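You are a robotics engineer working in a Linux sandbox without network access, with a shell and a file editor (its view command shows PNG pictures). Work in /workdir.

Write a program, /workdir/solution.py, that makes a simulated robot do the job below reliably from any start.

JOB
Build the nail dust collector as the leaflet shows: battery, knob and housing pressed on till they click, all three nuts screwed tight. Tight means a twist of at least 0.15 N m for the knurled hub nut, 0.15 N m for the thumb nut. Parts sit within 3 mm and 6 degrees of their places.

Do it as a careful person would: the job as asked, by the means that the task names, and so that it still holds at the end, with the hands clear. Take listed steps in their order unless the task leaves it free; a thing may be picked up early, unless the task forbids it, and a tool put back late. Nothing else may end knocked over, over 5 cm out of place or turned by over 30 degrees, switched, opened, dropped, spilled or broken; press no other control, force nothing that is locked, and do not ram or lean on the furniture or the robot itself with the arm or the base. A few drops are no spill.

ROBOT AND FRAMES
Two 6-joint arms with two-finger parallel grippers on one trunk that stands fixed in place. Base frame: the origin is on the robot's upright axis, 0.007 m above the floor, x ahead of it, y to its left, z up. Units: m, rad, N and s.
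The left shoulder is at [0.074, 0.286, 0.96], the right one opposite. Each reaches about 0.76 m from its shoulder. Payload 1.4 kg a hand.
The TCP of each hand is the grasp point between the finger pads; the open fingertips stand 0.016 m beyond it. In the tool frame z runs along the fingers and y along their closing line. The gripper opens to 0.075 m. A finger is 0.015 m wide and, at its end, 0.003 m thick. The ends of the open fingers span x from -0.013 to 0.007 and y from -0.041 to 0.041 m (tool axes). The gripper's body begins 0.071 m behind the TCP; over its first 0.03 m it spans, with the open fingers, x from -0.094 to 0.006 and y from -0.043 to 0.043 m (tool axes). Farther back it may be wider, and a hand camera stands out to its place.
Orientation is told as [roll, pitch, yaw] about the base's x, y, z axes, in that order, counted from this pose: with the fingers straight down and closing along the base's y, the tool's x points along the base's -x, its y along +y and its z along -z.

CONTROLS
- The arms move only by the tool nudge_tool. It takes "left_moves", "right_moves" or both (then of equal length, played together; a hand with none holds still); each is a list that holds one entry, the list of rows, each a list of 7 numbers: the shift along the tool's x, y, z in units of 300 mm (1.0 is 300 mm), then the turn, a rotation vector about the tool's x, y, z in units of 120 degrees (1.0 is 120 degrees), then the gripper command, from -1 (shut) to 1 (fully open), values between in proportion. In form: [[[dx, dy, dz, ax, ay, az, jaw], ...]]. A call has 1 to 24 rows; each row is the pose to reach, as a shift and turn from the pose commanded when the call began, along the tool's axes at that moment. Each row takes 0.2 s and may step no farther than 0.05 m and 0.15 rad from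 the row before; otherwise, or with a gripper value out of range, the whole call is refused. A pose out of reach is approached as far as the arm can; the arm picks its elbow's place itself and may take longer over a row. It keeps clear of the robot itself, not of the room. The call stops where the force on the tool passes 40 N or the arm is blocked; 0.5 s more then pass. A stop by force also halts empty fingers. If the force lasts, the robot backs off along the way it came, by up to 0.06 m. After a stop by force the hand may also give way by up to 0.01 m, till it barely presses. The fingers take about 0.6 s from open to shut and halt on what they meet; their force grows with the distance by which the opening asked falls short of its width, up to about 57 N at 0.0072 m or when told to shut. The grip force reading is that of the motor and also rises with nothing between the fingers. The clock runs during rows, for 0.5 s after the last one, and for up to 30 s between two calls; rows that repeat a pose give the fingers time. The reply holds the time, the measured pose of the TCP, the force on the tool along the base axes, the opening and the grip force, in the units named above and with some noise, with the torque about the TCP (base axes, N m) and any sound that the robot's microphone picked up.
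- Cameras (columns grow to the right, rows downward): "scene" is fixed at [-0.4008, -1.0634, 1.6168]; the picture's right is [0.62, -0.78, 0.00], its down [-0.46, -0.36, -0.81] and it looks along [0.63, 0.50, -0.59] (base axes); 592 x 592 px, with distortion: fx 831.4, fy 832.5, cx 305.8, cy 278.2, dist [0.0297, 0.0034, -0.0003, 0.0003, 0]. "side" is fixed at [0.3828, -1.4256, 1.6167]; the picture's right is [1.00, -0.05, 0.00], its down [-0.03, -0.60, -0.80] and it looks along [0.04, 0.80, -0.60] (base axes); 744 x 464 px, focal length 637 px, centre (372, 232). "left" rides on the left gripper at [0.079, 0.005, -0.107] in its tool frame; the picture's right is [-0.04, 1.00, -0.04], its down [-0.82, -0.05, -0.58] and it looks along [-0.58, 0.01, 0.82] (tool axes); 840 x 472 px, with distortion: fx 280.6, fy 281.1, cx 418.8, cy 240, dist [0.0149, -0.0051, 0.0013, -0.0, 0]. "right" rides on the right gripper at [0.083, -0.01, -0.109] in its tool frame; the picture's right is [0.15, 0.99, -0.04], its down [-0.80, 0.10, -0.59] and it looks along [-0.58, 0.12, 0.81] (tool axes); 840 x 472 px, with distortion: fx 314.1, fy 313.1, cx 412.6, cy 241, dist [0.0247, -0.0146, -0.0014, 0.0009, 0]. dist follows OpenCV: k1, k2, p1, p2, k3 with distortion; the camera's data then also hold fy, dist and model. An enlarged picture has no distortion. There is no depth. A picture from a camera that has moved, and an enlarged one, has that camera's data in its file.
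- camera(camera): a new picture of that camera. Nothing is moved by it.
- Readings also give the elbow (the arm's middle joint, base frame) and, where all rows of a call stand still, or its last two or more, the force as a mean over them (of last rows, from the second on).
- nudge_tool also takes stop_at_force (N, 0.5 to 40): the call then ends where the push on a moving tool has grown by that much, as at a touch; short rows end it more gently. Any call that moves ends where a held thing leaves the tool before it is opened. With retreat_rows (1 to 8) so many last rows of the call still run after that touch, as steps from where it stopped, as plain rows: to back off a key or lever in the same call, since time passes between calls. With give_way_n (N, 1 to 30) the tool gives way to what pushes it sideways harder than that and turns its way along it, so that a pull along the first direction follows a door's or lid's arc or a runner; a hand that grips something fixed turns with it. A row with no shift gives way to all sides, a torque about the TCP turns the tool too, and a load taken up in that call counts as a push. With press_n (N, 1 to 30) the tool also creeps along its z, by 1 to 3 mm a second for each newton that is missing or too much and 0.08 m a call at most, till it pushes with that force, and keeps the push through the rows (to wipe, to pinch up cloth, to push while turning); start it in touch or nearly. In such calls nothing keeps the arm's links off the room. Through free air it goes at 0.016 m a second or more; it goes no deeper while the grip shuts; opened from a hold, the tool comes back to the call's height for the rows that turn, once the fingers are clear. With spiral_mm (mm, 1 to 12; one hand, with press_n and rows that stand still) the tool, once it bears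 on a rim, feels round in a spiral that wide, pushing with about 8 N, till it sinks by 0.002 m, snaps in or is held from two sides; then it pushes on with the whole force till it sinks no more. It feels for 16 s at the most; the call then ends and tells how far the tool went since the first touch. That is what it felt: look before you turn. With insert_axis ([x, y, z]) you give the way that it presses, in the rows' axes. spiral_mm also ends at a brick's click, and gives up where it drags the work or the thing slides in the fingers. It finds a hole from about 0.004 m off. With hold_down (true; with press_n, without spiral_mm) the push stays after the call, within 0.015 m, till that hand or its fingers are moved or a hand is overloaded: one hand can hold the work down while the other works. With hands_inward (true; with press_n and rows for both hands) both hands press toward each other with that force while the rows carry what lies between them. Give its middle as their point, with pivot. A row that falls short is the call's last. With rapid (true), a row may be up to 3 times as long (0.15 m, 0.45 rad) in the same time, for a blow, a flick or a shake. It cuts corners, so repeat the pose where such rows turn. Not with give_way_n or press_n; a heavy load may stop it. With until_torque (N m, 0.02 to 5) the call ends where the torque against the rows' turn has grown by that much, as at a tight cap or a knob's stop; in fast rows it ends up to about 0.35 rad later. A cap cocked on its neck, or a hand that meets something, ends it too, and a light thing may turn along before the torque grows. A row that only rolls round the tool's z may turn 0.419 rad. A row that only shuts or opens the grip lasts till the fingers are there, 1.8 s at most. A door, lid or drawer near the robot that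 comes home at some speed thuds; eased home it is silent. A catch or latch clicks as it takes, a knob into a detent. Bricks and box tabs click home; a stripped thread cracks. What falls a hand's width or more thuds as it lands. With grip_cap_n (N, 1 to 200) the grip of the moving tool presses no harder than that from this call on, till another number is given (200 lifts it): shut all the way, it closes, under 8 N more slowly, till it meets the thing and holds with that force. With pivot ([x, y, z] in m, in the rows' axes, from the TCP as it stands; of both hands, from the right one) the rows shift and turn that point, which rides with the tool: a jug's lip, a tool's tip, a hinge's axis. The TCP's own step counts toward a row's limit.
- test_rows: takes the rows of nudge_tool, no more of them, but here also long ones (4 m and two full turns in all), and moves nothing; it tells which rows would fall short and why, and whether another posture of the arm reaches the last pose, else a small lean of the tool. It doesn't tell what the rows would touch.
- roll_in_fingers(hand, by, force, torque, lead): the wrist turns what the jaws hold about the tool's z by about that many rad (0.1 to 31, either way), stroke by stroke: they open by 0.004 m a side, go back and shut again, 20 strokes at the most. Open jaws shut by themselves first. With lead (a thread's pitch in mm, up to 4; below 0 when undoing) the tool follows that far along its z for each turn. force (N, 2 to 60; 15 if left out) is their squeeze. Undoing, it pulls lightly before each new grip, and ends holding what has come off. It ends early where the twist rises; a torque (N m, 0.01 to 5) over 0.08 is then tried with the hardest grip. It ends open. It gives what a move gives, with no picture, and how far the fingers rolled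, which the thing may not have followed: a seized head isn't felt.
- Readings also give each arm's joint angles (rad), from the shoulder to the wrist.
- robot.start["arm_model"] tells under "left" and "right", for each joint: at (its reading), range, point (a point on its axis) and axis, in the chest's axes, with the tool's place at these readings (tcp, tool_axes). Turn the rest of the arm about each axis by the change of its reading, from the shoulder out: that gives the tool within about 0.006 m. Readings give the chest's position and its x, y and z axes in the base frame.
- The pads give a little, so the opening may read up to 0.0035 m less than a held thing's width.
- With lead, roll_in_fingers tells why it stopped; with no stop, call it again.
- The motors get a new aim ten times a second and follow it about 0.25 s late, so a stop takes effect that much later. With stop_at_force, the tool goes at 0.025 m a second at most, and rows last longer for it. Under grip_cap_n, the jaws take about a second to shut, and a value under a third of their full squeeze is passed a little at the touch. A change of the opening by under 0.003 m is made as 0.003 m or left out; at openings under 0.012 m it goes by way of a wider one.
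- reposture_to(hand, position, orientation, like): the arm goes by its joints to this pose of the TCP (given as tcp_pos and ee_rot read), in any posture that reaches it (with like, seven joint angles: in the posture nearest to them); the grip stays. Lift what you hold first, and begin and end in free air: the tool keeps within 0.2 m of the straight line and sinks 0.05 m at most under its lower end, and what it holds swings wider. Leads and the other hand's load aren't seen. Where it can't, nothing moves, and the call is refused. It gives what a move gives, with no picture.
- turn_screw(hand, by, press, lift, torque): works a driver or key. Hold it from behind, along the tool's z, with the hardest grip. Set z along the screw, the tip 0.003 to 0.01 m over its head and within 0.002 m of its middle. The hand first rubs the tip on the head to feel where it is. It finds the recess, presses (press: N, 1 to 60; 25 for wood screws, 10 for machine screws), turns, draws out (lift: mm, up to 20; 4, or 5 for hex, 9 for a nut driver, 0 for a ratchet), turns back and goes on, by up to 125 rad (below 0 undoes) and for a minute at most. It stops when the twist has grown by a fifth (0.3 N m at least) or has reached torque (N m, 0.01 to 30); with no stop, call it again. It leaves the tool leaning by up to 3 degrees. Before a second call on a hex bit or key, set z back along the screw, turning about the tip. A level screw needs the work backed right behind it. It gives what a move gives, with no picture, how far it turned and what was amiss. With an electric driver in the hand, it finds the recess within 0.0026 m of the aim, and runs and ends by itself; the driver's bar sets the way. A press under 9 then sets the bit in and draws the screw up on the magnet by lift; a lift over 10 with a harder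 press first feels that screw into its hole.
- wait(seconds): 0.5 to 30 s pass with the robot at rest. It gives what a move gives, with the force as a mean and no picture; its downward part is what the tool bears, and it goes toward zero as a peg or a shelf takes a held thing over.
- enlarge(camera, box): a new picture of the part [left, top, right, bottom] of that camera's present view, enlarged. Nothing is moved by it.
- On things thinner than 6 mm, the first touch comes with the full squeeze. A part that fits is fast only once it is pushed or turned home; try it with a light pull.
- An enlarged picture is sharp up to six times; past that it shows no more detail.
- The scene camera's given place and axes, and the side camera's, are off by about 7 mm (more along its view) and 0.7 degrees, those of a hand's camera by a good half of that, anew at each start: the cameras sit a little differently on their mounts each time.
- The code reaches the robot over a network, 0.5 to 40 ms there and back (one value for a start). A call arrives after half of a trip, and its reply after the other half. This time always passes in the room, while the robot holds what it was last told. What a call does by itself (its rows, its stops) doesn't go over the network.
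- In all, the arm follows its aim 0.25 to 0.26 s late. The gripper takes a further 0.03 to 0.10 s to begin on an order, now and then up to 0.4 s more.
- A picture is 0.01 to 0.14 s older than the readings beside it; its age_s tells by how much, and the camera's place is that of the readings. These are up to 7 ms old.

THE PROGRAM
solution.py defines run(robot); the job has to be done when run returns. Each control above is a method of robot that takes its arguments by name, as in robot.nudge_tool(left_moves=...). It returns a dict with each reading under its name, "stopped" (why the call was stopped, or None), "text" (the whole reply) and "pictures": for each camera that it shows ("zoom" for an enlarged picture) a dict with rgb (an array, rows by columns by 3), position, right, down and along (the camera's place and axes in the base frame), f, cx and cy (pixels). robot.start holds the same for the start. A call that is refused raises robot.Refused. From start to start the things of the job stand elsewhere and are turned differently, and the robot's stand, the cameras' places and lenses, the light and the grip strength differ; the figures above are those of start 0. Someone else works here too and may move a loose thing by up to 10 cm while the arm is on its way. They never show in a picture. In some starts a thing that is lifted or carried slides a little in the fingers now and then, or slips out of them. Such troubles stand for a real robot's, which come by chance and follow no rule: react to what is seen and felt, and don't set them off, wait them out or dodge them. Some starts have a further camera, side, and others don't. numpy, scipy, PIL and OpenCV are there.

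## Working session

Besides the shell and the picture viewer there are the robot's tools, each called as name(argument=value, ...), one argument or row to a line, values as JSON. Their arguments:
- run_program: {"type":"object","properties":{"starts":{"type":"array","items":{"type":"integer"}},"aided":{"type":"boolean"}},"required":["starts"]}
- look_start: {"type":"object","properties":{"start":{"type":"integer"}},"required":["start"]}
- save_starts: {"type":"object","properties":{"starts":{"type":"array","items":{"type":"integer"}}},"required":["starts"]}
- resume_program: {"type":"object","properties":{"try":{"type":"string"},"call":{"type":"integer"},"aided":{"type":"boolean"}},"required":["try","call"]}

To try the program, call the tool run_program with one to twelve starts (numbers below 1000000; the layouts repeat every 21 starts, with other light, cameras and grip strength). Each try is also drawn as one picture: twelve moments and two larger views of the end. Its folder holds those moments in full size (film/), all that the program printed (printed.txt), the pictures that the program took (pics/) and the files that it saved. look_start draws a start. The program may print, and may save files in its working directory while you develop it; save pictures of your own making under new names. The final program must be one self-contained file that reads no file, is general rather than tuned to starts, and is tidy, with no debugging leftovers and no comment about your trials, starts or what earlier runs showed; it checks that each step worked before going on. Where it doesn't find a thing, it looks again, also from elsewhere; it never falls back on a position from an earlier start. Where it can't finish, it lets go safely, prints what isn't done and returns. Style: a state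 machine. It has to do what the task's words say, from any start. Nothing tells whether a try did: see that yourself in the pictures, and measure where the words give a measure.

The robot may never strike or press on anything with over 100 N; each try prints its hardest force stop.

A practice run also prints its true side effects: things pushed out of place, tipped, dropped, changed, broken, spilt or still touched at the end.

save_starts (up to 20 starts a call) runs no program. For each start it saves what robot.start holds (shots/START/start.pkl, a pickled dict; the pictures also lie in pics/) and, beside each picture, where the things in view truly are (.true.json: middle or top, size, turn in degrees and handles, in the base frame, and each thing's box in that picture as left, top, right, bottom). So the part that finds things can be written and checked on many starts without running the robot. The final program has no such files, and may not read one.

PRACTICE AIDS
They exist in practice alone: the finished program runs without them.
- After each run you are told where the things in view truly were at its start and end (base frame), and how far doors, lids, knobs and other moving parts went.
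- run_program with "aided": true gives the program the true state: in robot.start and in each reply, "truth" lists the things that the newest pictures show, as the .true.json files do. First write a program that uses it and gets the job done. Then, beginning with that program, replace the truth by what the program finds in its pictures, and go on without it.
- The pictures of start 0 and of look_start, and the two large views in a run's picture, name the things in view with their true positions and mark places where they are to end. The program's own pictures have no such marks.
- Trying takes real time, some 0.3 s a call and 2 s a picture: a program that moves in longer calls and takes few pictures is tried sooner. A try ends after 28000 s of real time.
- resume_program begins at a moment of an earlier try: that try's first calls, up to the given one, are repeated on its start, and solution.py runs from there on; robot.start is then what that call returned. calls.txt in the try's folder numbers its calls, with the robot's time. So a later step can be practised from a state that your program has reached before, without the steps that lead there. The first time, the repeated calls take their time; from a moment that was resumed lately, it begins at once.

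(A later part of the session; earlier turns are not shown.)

View /tmp/m.png

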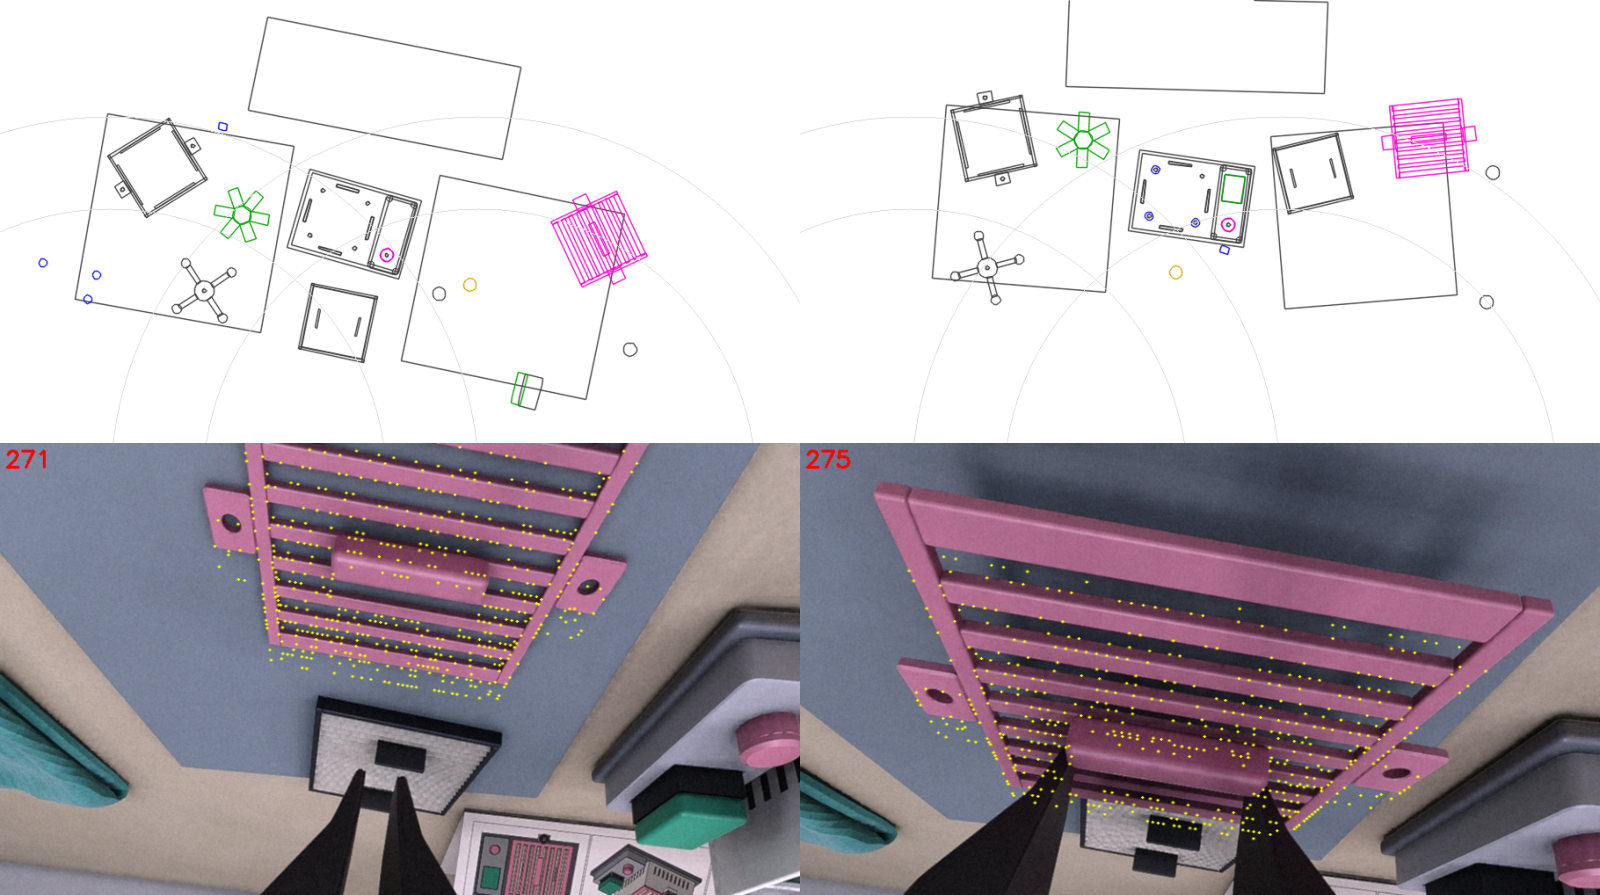

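```bash
cd /workdir && wc -l src/*.py && cat src/55_world.py src/57_scout.py
```

```text
   120 src/00_geometry.py
    43 src/10_arm.py
   166 src/20_shape.py
    27 src/22_hand.py
   123 src/25_parts.py
   224 src/30_vision.py
   102 src/40_belief.py
   142 src/45_motion.py
   152 src/50_kit.py
   180 src/55_world.py
   173 src/57_scout.py
   319 src/60_plan.py
   239 src/70_hands.py
   269 src/80_job.py
  2279 total


# ---------------------------------------------------------------- the robot and the table

class World:
    FIT_ERROR, SQUASHED_FIT_ERROR = spread((0.12, 0.12, 0.5), 0.25), spread((0.15, 0.15, 40), 2)

    def __init__(self, robot):
        self.robot, self.belief = robot, Belief()
        self.left, self.right = self.arms = [Arm(robot, self.belief, side) for side in ("left", "right")]
        self.fixed = [Camera(self.belief, name, robot.start["pictures"][name])
                      for name in ("scene", "side") if name in robot.start["pictures"]]
        self.table = Frame(self.belief, None, pose((0, 0, self.right.base[2] - 0.22)), spread((0, 0, 15), 0))
        self.things = [Thing(self.belief, kind) for kind in KIT for _ in range(kind.count)]
        self.chassis, self.boards = self.all(CHASSIS)[0], []

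    def all(self, kind):
        return [thing for thing in self.things if thing.kind is kind]

    def loose(self):
        """The parts that lie about."""
        return [thing for thing in self.things if thing.known and not thing.seat and thing.kind not in (CHASSIS, LEAFLET)]

    def bodies(self, but=()):
        """What is known to stand on the table."""
        things = [thing for thing in self.things if (self.chassis if thing.seat else thing).known]
        return [thing.body() for thing in things + self.boards if thing not in but]

    def lose(self, thing):
        """Gives a thing up for lost. The chassis will be sought with all that is built on it."""
        thing.known = bool(thing.seat)
        if thing is self.chassis:
            whole = Shape(0)
            for part in [thing] + [part for part in self.things if part.seat]:
                T = part.seen_from(thing)
                whole.add(part.kind.shape, pose(T[:3, 3] / (thing.scale * MM), T[:3, :3]))
            thing.shape = whole.done()
        raise Setback(f"the {thing.name} is not where it was expected")

    def cast(self, eye, points, but=()):
        """Where rays from the eye first meet a known thing on their way to the points."""
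        share = np.ones(len(points))
        for shape, scale, T in self.bodies(but):
            share = np.minimum(share, shape.hits(apply(inv(T), eye) / scale, apply(inv(T), points) / scale).min(0))
        return eye + (points - eye) * share[:, None]

    def hides(self, thing, eye):
        return norm(self.cast(eye, thing.middle[None], [thing])[0] - thing.middle) > thing.shape.extent

    def ground(self, points, but=()):
        """The heights of what lies under the points."""
        points = points * (1, 1, 0) + UP * self.table.T[2, 3]
        return self.cast(points.mean(0) + 20 * UP, points, but)[:, 2]

    def rest(self, thing):
        """Takes it that a thing lies on what is under it."""
        if thing.kind.flip is not None and thing.T[2, 2] < 0:
            thing.local = thing.local @ pose(thing.kind.flip[:3, 3] * thing.scale, thing.kind.flip[:3, :3])
        thing.attach(self.table)
        T, corners = thing.local, thing.corners()
        around = np.vstack([thing.middle, corners + unit((corners - thing.middle) * (1, 1, 0)) * 8 * MM])
        under = self.ground(around, [thing]) if self.boards else self.table.T[2, 3] + np.array([0, Board.THICKNESS])
        uneven = np.ptp(under) / MM
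        level = pose(T[:3, 3] + UP * (np.median(under) - corners[:, 2].min()), rot_exp(np.cross(T[:3, 2], UP)) @ T[:3, :3])
        sway = 1e3 if lean(T) > 12 * DEG else 0.3 + uneven / 4
        thing.pin(level, spread((1e4, 1e4, 1 + 0.6 * uneven), (sway, sway, 1e3)))

    def occluders(self, camera, but=()):
        hands = [(hand_shape(round(arm.width / MM), arm.camera is not camera), 1.0, arm.T) for arm in self.arms]
        back = inv(camera.T)
        return [(shape, scale, back @ T) for shape, scale, T in self.bodies(but) + hands]

    def snap(self, camera, points, margin):
        """An enlarged picture of the points with a margin (m) round them, or None if they are out of view."""
        points, whole = apply(inv(camera.T), points), camera.whole
        points = points[points[:, 2] > 0.03]
        if not len(points):
            return None
        uv, pad = whole.project(points), whole.f * margin / points[:, 2:]
        low, high = np.maximum((uv - pad).min(0), 0), np.minimum((uv + pad).max(0), whole.size)
        if np.any(high - low < 4):
            return None
        half = whole.size * min(1.0, max(np.max((high - low) / whole.size), 1 / 6)) / 2
        middle = np.clip((low + high) / 2, half, whole.size - half)
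        return self.picture(camera, [*(middle - half), *(middle + half)])

    def picture(self, camera, box=None):
        box = np.rint(box or [0, 0, *camera.whole.size]).astype(int).tolist()
        picture = self.robot.enlarge(camera=camera.name, box=box)["pictures"]["zoom"]
        if camera.parent:
            camera.parent.note(camera_pose(picture) @ inv(camera.given))
        return View(picture)

    def expect(self, camera, frame):
        """A frame's believed pose in a camera's frame, how that hangs on the state, and its covariance."""
        expected, H = frame.seen_from(camera), frame.jacobian_from(camera)
        if frame.scaled:
            H[:3, self.belief.states[0]] -= expected[:3, 3]
        return expected, H, H @ self.belief.P @ H.T + np.diag(spread(0.5, 0.4) ** 2)

    def accept(self, camera, frame, fit):
        _, H, _ = self.expect(camera, frame)
        before, ray = self.belief.scale, unit(fit.T[:3, 3])
        axes = twice(rot_exp(np.cross(UP, ray)))
        squashed = any(arm.load is frame and frame.kind is DAMPER for arm in self.arms)
        error = (self.SQUASHED_FIT_ERROR if squashed else self.FIT_ERROR) * np.repeat([max(1.0, norm(fit.T[:3, 3]) / 0.2), 1.0], 3)
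        error[2] = math.hypot(error[2], norm(fit.T[:3, 3]) * 0.6 / np.ptp(fit.outline.uv, axis=0).max() / max(fit.share, 0.3))
        soften = np.linalg.inv(np.eye(6) + fit.information @ axes @ np.diag(error ** 2) @ axes.T)

        def residual():
            size = self.belief.scale / before if frame.scaled else 1.0
            return gap(pose(fit.T[:3, 3] * size, fit.T[:3, :3]), frame.seen_from(camera))

        self.belief.update(H, soften @ fit.information, residual, soften @ fit.pull)

    @staticmethod
    def match(view, shape, scale, expected, covariance, others):
        """The best fit of a shape near where it is expected."""
        middle = apply(expected, shape.middle * scale)
        L, across = lever(middle - expected[:3, 3]), np.eye(3) - np.outer(unit(middle), unit(middle))
        radius = 3 * math.sqrt(np.linalg.eigvalsh(across @ (L @ covariance @ L.T)[:3, :3] @ across)[-1])
        fits = [Fit(view, shape, scale, expected, expected, covariance, others,
                    min(30.0, max(8.0, min(radius, 3 * MM) * view.f / middle[2])))]
        if fits[0].score < 0.8 or radius > 4 * MM:
            telling = np.eye(3) - np.outer(expected[:3, 2], expected[:3, 2]) * (shape.extent < 0.02)
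            variances, axes = np.linalg.eigh(telling @ covariance[3:, 3:] @ telling)
            step = max(4 * DEG, 2.5 * MM / shape.extent)
            count = min(8, int(2.5 * math.sqrt(variances[-1]) / step + 0.5))
            poses = [pose(middle, rot_exp(axes[:, -1] * k * step)) @ shifted(expected, -middle) for k in range(-count, count + 1)]
            fits += [Fit(view, shape, scale, start, expected, covariance, others, reach)
                     for _, start, reach in search(view, shape, scale, poses, radius + 3 * MM, others, 2)]
        for fit in fits:
            d = gap(fit.T, expected)
            fit.surprise = d @ np.linalg.solve(covariance, d)
        return max(fits, key=lambda fit: fit.score - 0.002 * fit.surprise)

    def sight(self, camera, view, thing, rival=-math.inf):
        """Learns from a view where a thing is. The more that surprises, the more plainly it has to beat a rival score."""
        expected, _, covariance = self.expect(camera, thing)
        if not view or apply(expected, thing.shape.middle)[2] < 0.03:
            return False
        fit = self.match(view, thing.shape, thing.scale, expected, covariance, self.occluders(camera, [thing]))
        thing.fit = fit
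        least = max(rival + 0.08 + 0.015 * fit.surprise, 0.37 if thing.seat else thing.kind.least_score)
        if fit.score < least or (fit.share < 0.12 and fit.count < 60) or fit.surprise > 60:
            return False
        self.accept(camera, thing, fit)
        thing.score = fit.score
        return True

    def sight_load(self, arm, view, slip):
        """Sees that the held thing is there. Its pose is changed only if it plainly has slid between the fingers."""
        thing, camera, certain = arm.load, arm.camera, self.belief.P.copy()
        if not view:
            return False
        T = thing.seen_from(camera)
        still = Fit(view, thing.shape, thing.scale, T, T, np.diag(spread(0.03, 0.03) ** 2), self.occluders(camera, [thing]), 4)
        thing.still = still
        if still.score > 0.9 * thing.score:
            return True
        slide = 2.0 if thing.kind is DAMPER else 0.6
        thing.loosen(slip * spread((slide, 0.15, slide), (0.4, 7, 0.4)), pose(PINCH))
        if self.sight(camera, view, thing, still.score):
            return True
        self.belief.P = certain
        return still.score > 0.6 * thing.score

    def look(self, camera, thing):
        return self.sight(camera, self.snap(camera, thing.corners(), 0.02), thing)

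    def find_fingers(self, arm):
        """Learns how a hand's camera sits from where it sees the fingers."""
        shape = hand_shape(round(arm.width / MM, 1), body=False, fine=True)
        view = self.snap(arm.camera, apply(arm.T, shape.corners[shape.corners[:, 2] > -0.02]), 0.02)
        expected, _, covariance = self.expect(arm.camera, arm)
        fit = self.match(view, shape, 1.0, expected, covariance, [])
        arm.fit = fit
        if fit.score > 0.5:
            self.accept(arm.camera, arm, fit)
        return fit.score > 0.5


# ---------------------------------------------------------------- finding things

class Scout:
    """Searches whole pictures for the things whose places are not known, and maps the table."""
    CELL = 2 * MM
    GROUND = np.stack(np.meshgrid(np.arange(0.1, 0.9, CELL), np.arange(-0.9, 0.6, CELL), 0.0, indexing="ij"), -1)[:, :, 0]

    def __init__(self, world):
        self.world, self.mistaken = world, []

    def overhead(self, camera, view, height, unmasked=()):
        """A view laid onto a plane over the table: the cells' places and colours, and which show nothing known."""
        bare = np.ones(view.rgb.shape[:2], np.uint8)
        for shape, scale, T in self.world.occluders(camera, [*self.world.boards, *unmasked]):
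            for *_, corners in shape.solids:
                corners = apply(T, corners * MM * scale)
                if corners[:, 2].min() > 0.02:
                    cv2.fillConvexPoly(bare, cv2.convexHull(np.rint(view.project(corners)).astype(np.int32)), 0)
        places = self.GROUND + UP * (self.world.table.T[2, 3] + height)
        uv = view.project(apply(inv(camera.T), places)).astype(np.float32)
        return places, view.colours(uv, 0.7), cv2.remap(cv2.erode(bare, np.ones((5, 5))), uv, None, cv2.INTER_NEAREST) > 0

    def clues(self, camera, view, kind):
        """Places where the view shows a blot of a kind's colour and size, the likeliest first."""
        world, height = self.world, kind.shape.middle[2] + Board.THICKNESS / 2
        perches = [thing for thing in world.things if world.boards and thing.scaled and kind.colour not in thing.shape.materials]
        places, colours, bare = self.overhead(camera, view, height, perches)
        suits = likeness(colours, kind.colour)[0] * bare
        if not kind.small:
            light = np.log(colours.mean(-1) + 12)
            suits *= ramp(cv2.morphologyEx(light, cv2.MORPH_GRADIENT, np.ones((3, 3))), 0.05, 0.2)
        size = kind.shape.extent / self.CELL
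        stride = max(1, int(size / 5))
        blots = cv2.blur(cv2.blur(suits, (int(0.7 * size) | 1,) * 2), (int(0.7 * size) | 1,) * 2)[::stride, ::stride]
        peaks = np.argwhere((blots == ndimage.maximum_filter(blots, 7)) & (blots > 0.03))
        ring = np.array([rot_z(a)[:2, 0] for a in np.arange(12) * math.pi / 6]) * 1.6 * size / stride
        around = ndimage.map_coordinates(blots, (peaks[:, None] + ring).transpose(2, 0, 1), order=1, mode="nearest")
        strength = blots[tuple(peaks.T)] - np.sort(around, 1)[:, -3 if kind.small else -5]
        found = []
        for k in np.argsort(-strength):
            place = places[tuple(peaks[k] * stride)]
            if (strength[k] > (0.1 if kind.small else 0.02) and all(norm(place - p) > kind.shape.extent / 2 for p in found)
                    and min(norm((place - arm.base)[:2]) for arm in world.arms) < 0.8 + kind.shape.extent):
                found.append(place)
        eye, lift = camera.T[:3, 3], UP * kind.shape.middle[2]
        others = [thing for thing in world.things + world.boards if thing not in perches]
        return [world.cast(eye - lift, place[None] - lift, others)[0] + lift for place in found[:kind.count + 4]]

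    def guesses(self, camera, view, thing, place, radius, best=1):
        """The poses near a place, in the camera's frame, that suit a view best."""
        back = inv(camera.T)
        unsure = thing.kind.turns == ROUND or sum(other.known for other in self.world.things) < 2
        depths = (1.0, 0.925, 1.075) if unsure else (1.0,)
        poses = [pose(apply(back, place) * depth, back[:3, :3] @ R) @ pose(-thing.shape.middle * thing.scale)
                 for depth in depths for R in thing.kind.attitudes()]
        return search(view, thing.shape, thing.scale, poses, radius, self.others(camera, thing), best)

    def others(self, camera, thing):
        return self.world.occluders(camera, self.world.boards + [thing])

    def examine(self, camera, thing, place, radius=0.012, least_share=0.6):
        """Takes a close picture of a place, and enters the thing if it is there."""
        world, shape, others = self.world, thing.shape, self.others(camera, thing)
        view = world.snap(camera, place[None], 1.3 * shape.extent + radius)

        def fitted(T, reach):
            return Fit(view, shape, thing.scale, T, T, np.diag(spread(20, 6) ** 2), others, reach)

        def middle(fit):
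            return apply(camera.T @ fit.T, shape.middle * thing.scale)

        def merit(fit):
            upright = abs((camera.T @ fit.T)[2, 2]) > math.cos(12 * DEG)
            return fit.score * min(1.0, fit.share / 0.8) + 0.05 * upright

        guesses = self.guesses(camera, view, thing, place, radius, 7 if thing.kind.small else 3) if view else []
        fits = [fitted(T, reach) for _, T, reach in guesses]
        if thing.kind.turns == 2 and not thing.kind.small:
            fits += [fitted(turned(fit.T, 4)[1], 8.0) for fit in fits]
        near = radius + 0.3 * shape.extent + 0.01 + 0.12 * norm(place - camera.T[:3, 3])
        self.fit = fit = max((fit for fit in fits if norm(middle(fit) - place) < near), key=merit, default=None)
        least_score = 0.8 if thing.kind is LEAFLET else 0.58 if thing.kind.turns == ROUND else 0.52
        least_share *= 1.0 if shape is thing.kind.shape else 0.3
        if fit is None or fit.score < least_score or fit.share < least_share:
            return False
        if not thing.known and not self.vacant(middle(fit), thing):
            return False
        thing.shape = thing.kind.shape
        thing.put(camera, camera.T @ fit.T, spread(50, 10))
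        world.accept(camera, thing, fit)
        world.rest(thing)
        thing.known = True
        return True

    def leads(self, views, thing):
        """Cameras and places that are worth a close picture, the most promising first."""
        clues = [(rank, camera, place) for camera, view in views.items()
                 for rank, place in enumerate(self.clues(camera, view, thing.kind))]
        doubtful = []
        for _, camera, place in sorted(clues, key=lambda clue: clue[0] + 2 * norm(clue[2] - clue[1].T[:3, 3])):
            if self.vacant(place, thing):
                for score, T, _ in self.guesses(camera, views[camera], thing, place, 0.6 * thing.shape.extent):
                    lead = camera, apply(camera.T @ T, thing.shape.middle * thing.scale)
                    self.score = score
                    if score > (0.62 if thing.kind.small else 0.45):
                        yield lead
                    elif score > 0.25:
                        doubtful.append((score, lead))
        for self.score, lead in sorted(doubtful, key=lambda item: -item[0])[:thing.kind.count + 2]:
            if self.vacant(lead[1], thing):
                yield lead

    def vacant(self, place, thing):
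        taken = [other.middle for other in self.world.all(thing.kind) if other.known]
        taken += [middle for kind, middle in self.mistaken if kind is thing.kind]
        return all(norm((middle - place)[:2]) > 0.02 for middle in taken)

    def scan(self, cameras):
        world = self.world
        views = {camera: world.picture(camera) for camera in cameras}
        for kind in sorted(KIT, key=lambda kind: not all(thing.known for thing in world.all(kind))):
            missing = [thing for thing in world.all(kind) if not thing.known]
            for camera, place in self.leads(views, missing[0]) if missing else ():
                if self.examine(camera, missing[-1], place) and missing.pop() and not missing:
                    break
            if not kind.small and kind is not LEAFLET and not missing and not world.boards:
                for camera, view in views.items():
                    world.sight(camera, view, world.all(kind)[0])
        return views

    def votes(self, views, among):
        """For each cell, how many views show board there, how many the table top and how many something else."""
        votes = np.zeros((3, *among.shape), np.float32)
        for camera, view in views.items():
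            _, colours, bare = self.overhead(camera, view, Board.THICKNESS)
            r, g, b = np.moveaxis(np.log(colours + 12), -1, 0)
            shade = np.stack([r - b, g - (r + b) / 2, 0.3 * g], -1)
            samples = shade[bare & (among > 0)]
            if len(samples) > 5000:
                samples = samples[np.argsort(samples[:, 0])]
                cool, warm = np.median(samples[:len(samples) // 3], 0), np.median(samples[-len(samples) // 5:], 0)
                board, top = (np.linalg.norm(shade - c, axis=-1) < norm(warm - cool) / 2 for c in (cool, warm))
                votes += np.array([board, top, ~board & ~top]) * bare * (1.0 if camera.parent else 0.5)
        return votes

    def map_table(self, views):
        """Enters the two boards, which lie among the parts."""
        world, cells = self.world, self.GROUND[..., :2]
        middles = np.array([thing.middle[:2] for thing in world.things if thing.known and thing.scaled])
        among = np.zeros(cells.shape[:2], np.uint8)
        cv2.fillConvexPoly(among, cv2.convexHull(((middles - cells[0, 0]) / self.CELL)[:, ::-1].astype(np.int32)), 1)
        board, top, other = self.votes(views, among)
        evidence = board - top - 0.3 * other

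        def square(p, points):
            local = np.abs((points - p[:2]) @ rot_z(p[2] * 7)[:2, :2])
            return ramp(p[3] / 2 - np.maximum(local[..., 0], local[..., 1]), -self.CELL, self.CELL)

        for _ in range(2):
            trusted = np.where(among, evidence, np.minimum(evidence, 0))
            start = cells[among > 0][cv2.blur(trusted, (int(0.27 / self.CELL),) * 2)[among > 0].argmax()]
            near = np.linalg.norm(cells - start, axis=-1) < 0.26
            points, values, p = cells[near], evidence[near], np.array([*start, 0.0, 0.29])
            for _ in range(2):
                p = optimize.minimize(lambda p: -values @ square(p, points) + ((p[3] - 0.29) / MM) ** 2 / 5, p, method="Nelder-Mead",
                                      options=dict(initial_simplex=p + 0.015 * np.eye(5, 4), xatol=2e-4, fatol=3)).x
            world.boards.append(Board(world.belief, p[3]))
            landmark = min((thing for thing in world.things if thing.known and not thing.kind.small),
                           key=lambda thing: norm(thing.middle[:2] - p[:2]))
            world.boards[-1].lay(world.table, landmark, pose((*p[:2], 0), rot_z(p[2] * 7)))
            evidence = evidence - 9 * square(p, cells)
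```

```bash
cd /workdir && cat src/70_hands.py src/80_job.py
```

```text
# ---------------------------------------------------------------- what the hands can do

# Where a hand looks over the table from: swing inwards (degrees), reach and height (m), and tilt (degrees).
PARKED = {"right": (-30, 0.18, 0.08, 15), "left": (8, 0.18, 0.08, 15)}
LOOKOUTS = [{"right": (10, 0.26, 0.1, 15), "left": (45, 0.3, 0.1, 15)},
            {"right": (-10, 0.22, 0.06, 0), "left": (40, 0.26, 0.06, 0)},
            {"right": (-25, 0.28, 0.1, 15), "left": (15, 0.28, 0.1, 15)},
            {"left": PARKED["left"], "right": (40, 0.3, 0.06, 0)},
            {"left": PARKED["left"], "right": (15, 0.44, 0.06, 10)},
            PARKED]


class Hands:
    TOUCH, FIRM, TIGHT = 6.0, 31.0, 0.25
    SOFT_SQUEEZE = 2.0 * MM
    # Where to try again, along and across the camera's view. Along it, a thing that catches too low seems too far off.
    PECKS = np.array([(0, 0), (1, 0), (-1, 0), (2, 0.5), (-2, -0.5), (0.5, -1.3), (-0.5, 1.3), (0, 0)]) * MM

    def __init__(self, world, scout, planner):
        self.world, self.scout, self.planner = world, scout, planner

    def travel(self, arm, T, opening=None):
        aims = arm.aims_for(self.planner.path(arm, T, opening or arm.width))
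        arm.move(aims + aims[-1:] * 2, opening)

    def stand(self, arm, stance):
        swing, reach, height, tilt = stance
        swing *= arm.sign * DEG
        T = pose(arm.base + rot_z(swing) @ (reach, 0, height), hand_axes(swing, tilt * DEG))
        if not arm.load and norm(gap(T, arm.T)[:3]) > 0.03:
            self.travel(arm, T, FULL_OPENING)

    def spread_out(self, stances):
        for side, stance in stances.items():
            self.stand(getattr(self.world, side), stance)

    def make_way(self, arm):
        self.spread_out({side: stance for side, stance in PARKED.items() if side != arm.side})

    def circle(self, arm, thing):
        """Looks at a thing from three sides, which tells much about the arm and the size of the kit."""
        self.make_way(arm)
        ahead, reach = heading(thing.middle - arm.base), min(0.42, distance_from(arm, thing.middle) - 0.08)
        for height, turn in ((0.16, -0.7), (0.11, 0.7), (0.12, 0.0)):
            place = arm.base + rot_z(ahead) @ (reach, 0, thing.middle[2] + height - arm.base[2])
            self.travel(arm, pose(place, hand_axes(ahead + turn, 0.3)))
            self.world.find_fingers(arm)
            self.world.look(arm.camera, thing)

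    def watch(self, arm, thing, landmarks=()):
        """Sees where a thing and at least one of the landmarks are."""
        world, camera = self.world, arm.camera
        if arm.load and not arm.grips:
            raise Setback(f"the {thing.name} has slipped out of the fingers")
        if landmarks:
            world.chassis.loosen(spread((0.3, 0.3, 0), (0, 0, 0.15)))
        for doubt, margin in ((1, 0.04 if landmarks else 0.02), (3, 0.07)):
            view = world.snap(camera, thing.corners(), margin)
            adrift = bool(landmarks) and not any([world.sight(camera, view, mark) for mark in landmarks])
            seen = world.sight_load(arm, view, doubt) if arm.load is thing else world.sight(camera, view, thing)
            if seen and not adrift and (arm.load is not thing or self.pinched(arm)):
                return
            arm.doubt(2)
            if not seen and arm.load is not thing:
                thing.loosen(spread(5, 6))
            if adrift:
                world.chassis.loosen(spread((15, 15, 0), (0, 0, 6)))
        world.lose(world.chassis if adrift else thing)

    @staticmethod
    def pinched(arm):
        thing = arm.load
        return thing.shape.distance(apply(inv(thing.local), [PINCH, *(TIPS + PINCH)]) / thing.scale).min() < 1 * MM

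    def inspect(self, arm, thing, afresh):
        """Sees how a loose thing lies."""
        thing.loosen(spread((3, 3, 1), (0.5, 0.5, 2)))
        if afresh and thing.kind.small or not self.world.look(arm.camera, thing):
            if not self.scout.examine(arm.camera, thing, thing.middle, 0.015 + 0.4 * thing.shape.extent, 0.35):
                self.scout.mistaken.append((thing.kind, thing.middle))
                self.world.lose(thing)

    @staticmethod
    def depth(thing, hand):
        """How far the fingertips are below a thing's top."""
        return max(0.0, thing.corners()[:, 2].max() - apply(hand, TIPS + PINCH)[:, 2].min())

    def hover(self, move, height):
        return raised(move.hand, self.depth(move.thing, move.hand) + height)

    def grasp(self, move):
        """Takes a thing from just above it, lifts it and sees how it sits between the fingers."""
        arm, thing, planned = move.arm, move.thing, move.thing.middle

        def hand(above=0.0):
            return shifted(move.hand, thing.middle - planned + UP * above)

        arm.go(hand(3 * MM))
        for _ in range(3):
            if not self.world.hides(thing, arm.camera.T[:3, 3]):
                self.watch(arm, thing)
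            miss = norm(gap(hand(), arm.T)[:2])
            arm.go(hand())
            if miss < 2.5 * MM:
                break
        if norm(gap(hand(), arm.T)[:3]) > 5 * MM:
            raise Setback(f"the hand did not get to the {thing.name}")
        if thing.kind is DAMPER:
            arm.set_gap(move.width - self.SOFT_SQUEEZE)
        else:
            arm.jaws(0.0)
        if not arm.grips or abs(arm.width - move.width) > 6 * MM:
            raise Setback(f"the fingers missed the {thing.name}")
        thing.local = inv(thing.parent.T) @ shifted(move.source, thing.middle - planned)
        thing.attach(arm)
        arm.load = thing
        thing.loosen(spread((0.5, 4, 0.3), (4, 1, 4)), pose(PINCH))
        thing.pin(inv(move.hand) @ move.source, spread((1e3, 0.5, 1e3), (1.5, 1e3, 1.5)))
        arm.rise(0.06 if thing.kind is CHASSIS else 0.03)
        thing.loosen(spread(0.3, (0.3, 2, 0.3)), pose(PINCH))
        if thing.kind in (MOTOR, IMPELLER):
            thing.loosen(spread(0, (0, 0, 12)), thing.local)
        if not self.world.look(arm.camera, thing):
            self.watch(arm, thing)

    def carry(self, arm, T):
        self.travel(arm, T @ inv(arm.load.local))

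    @staticmethod
    def check_turn(thing, goal):
        if norm(gap(goal, thing.T)[3:]) > 9 * DEG:
            raise Setback(f"the {thing.name} has turned between the fingers")

    def touch_down(self, arm, goal):
        arm.go(raised(goal, 3 * MM) @ inv(arm.load.local))
        if arm.load.kind is DAMPER:
            return arm.go(raised(goal, -2.5 * MM) @ inv(arm.load.local))
        touch = max(self.TOUCH - 1, min(arm.force[2], self.TOUCH) + 3)
        for _ in range(20):
            if arm.force[2] > touch:
                return
            arm.rise(-3 * MM)
        raise Setback(f"nothing bears the {arm.load.name}")

    def align(self, arm, seat, edge, aside):
        """Brings the held thing over its seat, just clear of an edge at this height."""
        thing, above = arm.load, edge + 3 * MM
        for slack in np.linspace(0.9, 1.8, 8) * MM * (2 if seat.fixing == RAM else 1):
            if arm.force[2] > self.TOUCH:
                arm.relax(3 * MM)
                above += 2 * MM
            self.watch(arm, thing, seat.landmarks)
            goal = shifted(seat.nearest(thing.T, above), aside)
            self.check_turn(thing, goal)
            miss = gap(goal, thing.T)
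            if norm(miss[:2]) < slack and abs(miss[2]) < 2 * MM and norm(miss[3:]) * max(0.05, thing.shape.extent) < slack:
                return
            far = norm(miss[:2]) + norm(miss[3:]) * thing.shape.extent > 8 * MM
            arm.go(raised(goal, 8 * MM * far) @ inv(thing.local), 1.0 if norm(miss[:3]) > 3 * MM else 0.7)
        raise Setback(f"the {thing.name} could not be lined up")

    def sink(self, arm, seat, step, steer, aside=0.0):
        """Moves the held thing down into its seat by a step, and somewhat towards its middle."""
        thing, most = arm.load, spread(1.5, 1.5)
        goal = shifted(seat.nearest(thing.T, seat.misfit(thing)[1]), aside)
        hand = nudged(thing.T, np.clip(gap(goal, thing.T) * steer, -most, most)) @ inv(thing.local)
        arm.go(raised(hand, -step), pace=0.003)
        self.watch(arm, thing, seat.landmarks)

    def lower(self, arm, seat):
        """Slides the held thing into its seat as far as it goes easily. Where it catches, it is lifted and tried a little aside."""
        thing, touches, touching, aside, soft = arm.load, 0, False, 0.0, seat.kind is DAMPER
        rim, bottom = (seat.mouth - 5 * MM, seat.mouth - 7 * MM) if soft else (seat.mouth - 2.3 * MM, 1 * MM)
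        enough = rim if soft or seat.fixing in (CLICK, THREAD) else seat.proud
        self.align(arm, seat, seat.mouth, aside)
        for _ in range(36):
            above, grip = seat.misfit(thing)[1], thing.seen_from(arm.camera)
            touches += touching
            if above < bottom or touches > len(self.PECKS) or touching and above < enough:
                break
            if touching:
                peck = self.PECKS[touches - 1] * (1.0 if soft else 0.6 if above > rim else 0.35)
                peck[0] += soft * 0.7 * np.clip(seat.mouth - 1.2 * MM - above, -2 * MM, 3 * MM)
                aside = rot_z(heading(thing.middle - arm.camera.T[:3, 3])) @ (*peck, 0)
                arm.rise(max(0.0, arm.reading[2, 3] - arm.aim[2, 3]) + 2 * MM)
                self.align(arm, seat, seat.mouth if above > rim else above, aside)
            else:
                careful = seat.fixing != RAM and (above > rim or seat.fixing or soft)
                self.sink(arm, seat, min(3 * MM if careful else 6 * MM, above - bottom + 1.2 * MM), 0.6, aside)
            slid = np.any(np.abs(gap(thing.seen_from(arm.camera), grip)) > spread(0.8, 3))
            touching = arm.force[2] > (0.4 if soft else 1) * self.TOUCH or slid
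        if seat.misfit(thing)[1] > enough:
            raise Setback(f"the {thing.name} did not go into its seat")

    def press(self, arm, seat):
        for _ in range(18):
            if arm.clicked or arm.force[2] > self.FIRM:
                break
            self.sink(arm, seat, 2.5 * MM, np.repeat([0.0, 0.6 * (seat.fixing == CLICK)], 3))
        arm.relax()
        if not arm.clicked:
            raise Setback(f"no click was heard under the {arm.load.name}")

    def let_go(self, arm, bearer):
        thing = arm.load
        if arm.force[2] > 4:
            arm.relax()
        arm.jaws(arm.width + RELEASE_GAP + 1 * MM)
        thing.attach(bearer)
        arm.load = None
        thing.loosen(spread((2, 2, 4), 3))
        arm.rise(self.depth(thing, arm.T) + 0.012, 0.008)
        arm.move([arm.aim])

    def twist(self, arm, seat, holds):
        """Gives a nut one stroke. Tells how far the hand turned, and whether the twist stopped it."""
        nut, opening = seat.thing, arm.opening
        for _ in range(4):
            nut.loosen(spread((0, 0, 0.7), 0))
            self.watch(arm, nut, seat.landmarks)
            hands = seat.pose(seat.misfit(nut)[1]) @ holds
            miss = norm(gap(hands[0], arm.T)[:2])
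            arm.go(hands[0])
            if miss < 2 * MM:
                break
        aims = arm.aims_for(inverse(arm.base, hands))
        arm.jaws(0.0)
        if abs(arm.width - nut.kind.grips[0][1] * nut.scale) > 4 * MM:
            raise Setback(f"the fingers missed the {nut.name}")
        stopped = arm.play([raised(aim, -1.5 * MM) for aim in aims[1:]], until_torque=self.TIGHT)
        arm.jaws(opening)
        if stopped:
            arm.aim = arm.reading
        reached = int(np.argmin([norm(gap(aim, arm.reading)[3:]) for aim in aims]))
        arm.move([raised(aim, 2 * MM) for aim in aims[reached::-1] + aims[:1]])
        self.world.chassis.loosen(spread((1, 1, 0), (0, 0, 3 if stopped else 0.5)))
        return reached * norm(gap(holds[0], holds[1])[3:]), bool(stopped)


# ---------------------------------------------------------------- the job as a state machine

State = enum.Enum("State", "SURVEY SEARCH CHOOSE APPROACH GRASP CARRY SET_DOWN INSERT PRESS RELEASE CHECK SCREW RECOVER FINISH END")


class Job:
    """Each state is the method of that name. It gives the next state, or raises a Setback."""
    MOST_SETBACKS, MOST_MOVES = 9, 18

    def __init__(self, robot):
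        self.world = world = World(robot)
        self.scout, self.planner = Scout(world), Planner(world)
        self.hands = Hands(world, self.scout, self.planner)
        self.seats = leaflet_steps(*(world.all(kind)[0] for kind in (CHASSIS, MOTOR, IMPELLER, HOUSING, GRILLE)))
        self.arm, self.errand, self.move = world.right, None, NO_MOVE
        self.berth, self.berthed, self.fumbles, self.picked = None, False, 0, NO_MOVE
        self.setbacks, self.moves = collections.Counter(), collections.Counter()

    def run(self):
        state = State.SURVEY
        while state is not State.END:
            try:
                state = getattr(self, state.name.lower())()
            except Exception as trouble:
                print(f"{state.name}: {trouble}")
                self.setbacks[self.seat] += 1
                patient = self.setbacks[self.seat] < self.MOST_SETBACKS
                state = State.END if state is State.FINISH else State.RECOVER if patient else State.FINISH
        undone = [f"{seat.kind.name} {seat.fixing or 'put in place'}" for seat in self.seats if not seat.done]
        print("Not done: " + "; ".join(undone) + "." if undone else "The dust collector is built.")

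    @property
    def seat(self):
        return next((seat for seat in self.seats if not seat.done), None)

    @property
    def missing(self):
        return [thing for thing in self.world.things if not thing.known and thing.kind is not LEAFLET]

    def scan(self):
        return self.scout.scan([arm.camera for arm in self.world.arms] + self.world.fixed)

    def look_about(self):
        for stances in LOOKOUTS:
            if self.missing:
                self.hands.spread_out(stances)
                self.scan()

    def survey(self):
        """Finds the parts and the boards."""
        world, hands = self.world, self.hands
        hands.spread_out(PARKED)
        for arm in world.arms:
            world.find_fingers(arm)
        self.scan()
        if not world.chassis.known:
            self.look_about()
        if not world.chassis.known:
            raise Setback("the chassis was not found")
        hands.circle(self.planner.nearest_arm(world.chassis), world.chassis)
        self.look_about()
        hands.spread_out(PARKED)
        self.scout.map_table(self.scan())
        for thing in [world.chassis, *world.loose()]:
            world.rest(thing)
        return State.CHOOSE

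    def search(self):
        """Finds again what was moved or dropped."""
        self.scan()
        self.look_about()
        if self.missing:
            self.scout.mistaken.clear()
        return State.CHOOSE

    def choose(self):
        """Decides what is to be moved next."""
        world, planner, seat = self.world, self.planner, self.seat
        if seat is None or self.moves[seat] > self.MOST_MOVES:
            return State.FINISH
        if not world.chassis.known:
            raise Setback("the chassis was not found")
        if seat.thing:
            return State.SCREW
        if not self.berthed and self.berth is None:
            self.berth = planner.berth()
            self.berthed = self.berth is None
        for planner.pick_gap in PICK_GAPS:
            for self.errand in self.errands():
                self.move = self.errand()
                if self.move:
                    self.moves[seat] += 1
                    return State.CARRY if self.move.arm.load else State.APPROACH
        raise Setback(f"no {seat.kind.name} is in sight and in reach")

    def errands(self):
        """Planners of the moves that would help now, the most urgent first."""
        world, planner, seat, held = self.world, self.planner, self.seat, self.arm.load

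        def bringing(thing):
            return lambda: planner.bring(thing, seat)

        def aside(thing):
            own = next((other for other in self.seats
                        if other.kind is thing.kind and not other.done and other.host not in world.loose()), None)
            return lambda: own and planner.relay(thing, own) or planner.relay(thing, None)

        def berthing():
            return planner.direct(world.chassis, self.berth[None])

        def clearing(thing, errand, depth):
            for other in planner.hindrances(thing, errand):
                yield from clearing(other, aside(other), depth - 1) if depth else [aside(other)]

        if held is world.chassis:
            yield berthing
        elif held:
            due = held.kind is seat.kind and self.berthed and self.fumbles < 2
            yield bringing(held) if due else aside(held)
        if held:
            yield lambda: self.picked
        if not self.berthed:
            planner.reserved = [world.chassis.body(self.berth)]
            yield from [aside(thing) for thing in planner.in_the_way(CHASSIS)] or [berthing]
            self.berthed = True
        planner.reserved = reserved = [world.all(HOUSING)[0].body(raised(other.pose(), 0.015)) for other in self.seats
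                                       if other.kind is HOUSING and not other.done]
        if seat.kind is HOUSING and self.moves[seat] < 4:
            yield from map(aside, planner.in_the_way(HOUSING))
        wanted = sorted((thing for thing in world.loose() if thing.kind is seat.kind),
                        key=lambda thing: norm(thing.middle - seat.pose()[:3, 3]))
        yield from map(bringing, wanted)
        for depth, thing in itertools.product((0, 1), wanted):
            planner.reserved = reserved
            yield from clearing(thing, bringing(thing), depth)

    def replan(self):
        self.move = self.errand()
        if not self.move:
            raise Setback("no way to go on with this part")

    def approach(self):
        """Comes down over the part in stages, and plans the grip anew from each closer look."""
        thing, seat = self.move.thing, self.seat
        for stage in range(5):
            self.arm, hover = self.move.arm, self.hands.hover(self.move, 0.02 if stage else 0.06)
            miss = gap(hover, self.arm.T)
            if stage > 1 and norm(miss[:2]) < 5 * MM and norm(miss[3:]) < 4 * DEG:
                return State.GRASP
            self.hands.make_way(self.arm)
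            self.hands.travel(self.arm, hover, min(FULL_OPENING, self.move.width + self.planner.pick_gap))
            if stage < 4:
                self.hands.inspect(self.arm, thing, afresh=stage == 0)
                unpressed = seat.fixing == RAM or seat.fixing == CLICK and not self.arm.clicked
                if thing.kind is seat.kind and seat.holds(thing) and not unpressed:
                    return State.CHECK
                self.replan()
        return State.GRASP

    def grasp(self):
        self.fumbles, self.picked = 0, self.move._replace(goal=raised(self.move.source, 3 * MM), seat=None)
        self.arm.clicked = False
        self.planner.failed_grips.append(self.move.hand)
        self.hands.grasp(self.move)
        self.planner.failed_grips.clear()
        self.replan()
        return State.CARRY

    def carry(self):
        seat = self.move.seat
        self.hands.carry(self.arm, raised(self.move.goal, seat.mouth + 0.018 if seat else 0.018))
        return State.INSERT if seat else State.SET_DOWN

    def set_down(self):
        thing = self.arm.load
        self.hands.watch(self.arm, thing)
        self.hands.check_turn(thing, self.move.goal)
        self.hands.touch_down(self.arm, self.move.goal)
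        self.hands.let_go(self.arm, self.world.table)
        self.berthed |= thing is self.world.chassis
        self.hands.inspect(self.arm, thing, afresh=lean(thing.T) > 8 * DEG)
        self.world.rest(thing)
        return State.CHOOSE

    def insert(self):
        self.hands.lower(self.arm, self.seat)
        return State.PRESS if self.seat.fixing in (CLICK, RAM) else State.RELEASE

    def press(self):
        seat = self.seat
        self.hands.press(self.arm, seat)
        seat.done = seat.fixing == RAM
        return State.CHOOSE if seat.done else State.RELEASE

    def release(self):
        """Lets go of a part in its seat, and sees where it has come to rest."""
        seat, thing = self.seat, self.arm.load
        self.hands.let_go(self.arm, seat.host)
        if thing.kind is DAMPER:
            thing.put(seat.host, seat.nearest(thing.T), spread((1, 1, 4), 2))
        self.hands.watch(self.arm, thing, seat.landmarks)
        return State.CHECK

    def check(self):
        seat, thing = self.seat, self.move.thing
        if not seat.holds(thing):
            raise Setback(f"the {thing.name} does not sit in its place")
        thing.attach(seat.host)
        thing.pin(inv(seat.host.T) @ seat.nearest(thing.T), spread((0.3, 0.3, 1e3 if seat.fixing == THREAD else 1), 0.4))
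        thing.seat, seat.thing, seat.done = seat, thing, seat.fixing != THREAD
        if thing.kind is HOUSING and self.arm.clicked:
            self.seat.done = True
        return State.CHOOSE

    def screw(self):
        """Turns the nut stroke by stroke, till it is down and a new grip cannot turn it further."""
        seat, nut = self.seat, self.seat.thing
        self.arm, holds = self.planner.stroke(seat)
        self.hands.make_way(self.arm)
        self.hands.travel(self.arm, seat.pose(seat.mouth + 0.015) @ holds[0], nut.kind.grips[0][1] + 0.012)
        turns, stops = 0.0, 0
        while turns < 16 and stops < 6:
            angle, stopped = self.hands.twist(self.arm, seat, holds)
            turns, stops = turns + angle / (2 * math.pi), (stops + 1) * stopped
            if stops > 1 and angle < 40 * DEG and seat.misfit(nut)[1] < 3.5 * MM:
                seat.done = True
                self.arm.rise(0.03)
                return State.CHOOSE
        raise Setback(f"the {nut.name} does not come tight")

    def recover(self):
        """Gets the hand clear, and notes whether it still holds its part."""
        arm = self.arm
        reply = self.world.robot.wait(seconds=0.5)
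        for each in self.world.arms:
            each.read(reply)
        if arm.load:
            self.fumbles += 1
            arm.load.known = arm.grips
            if not arm.grips:
                arm.load.attach(self.world.table)
                arm.load = None
            elif arm.clicked and self.move.seat is self.seat:
                return State.PRESS
        arm.relax()
        if not arm.load:
            arm.jaws(max(arm.opening, arm.width + RELEASE_GAP))
        height = min(arm.T[2, 3] + (0.035 if arm.load else 0.07), self.world.table.T[2, 3] + 0.2)
        arm.move(arm.aims_for([lifted(arm, arm.true_q, height)]), pace=0.008)
        arm.aim = arm.reading
        return State.SURVEY if not self.world.boards else State.SEARCH if self.missing else State.CHOOSE

    def finish(self):
        """Puts back what is still held, and takes the hands away."""
        if self.arm.load:
            self.move = self.picked
            self.arm.rise(0.03)
            self.carry()
            self.hands.touch_down(self.arm, self.move.goal)
            self.hands.let_go(self.arm, self.world.table)
        self.arm.jaws(self.arm.width + RELEASE_GAP)
        self.hands.spread_out(PARKED)
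        return State.END


def run(robot):
    Job(robot).run()
```

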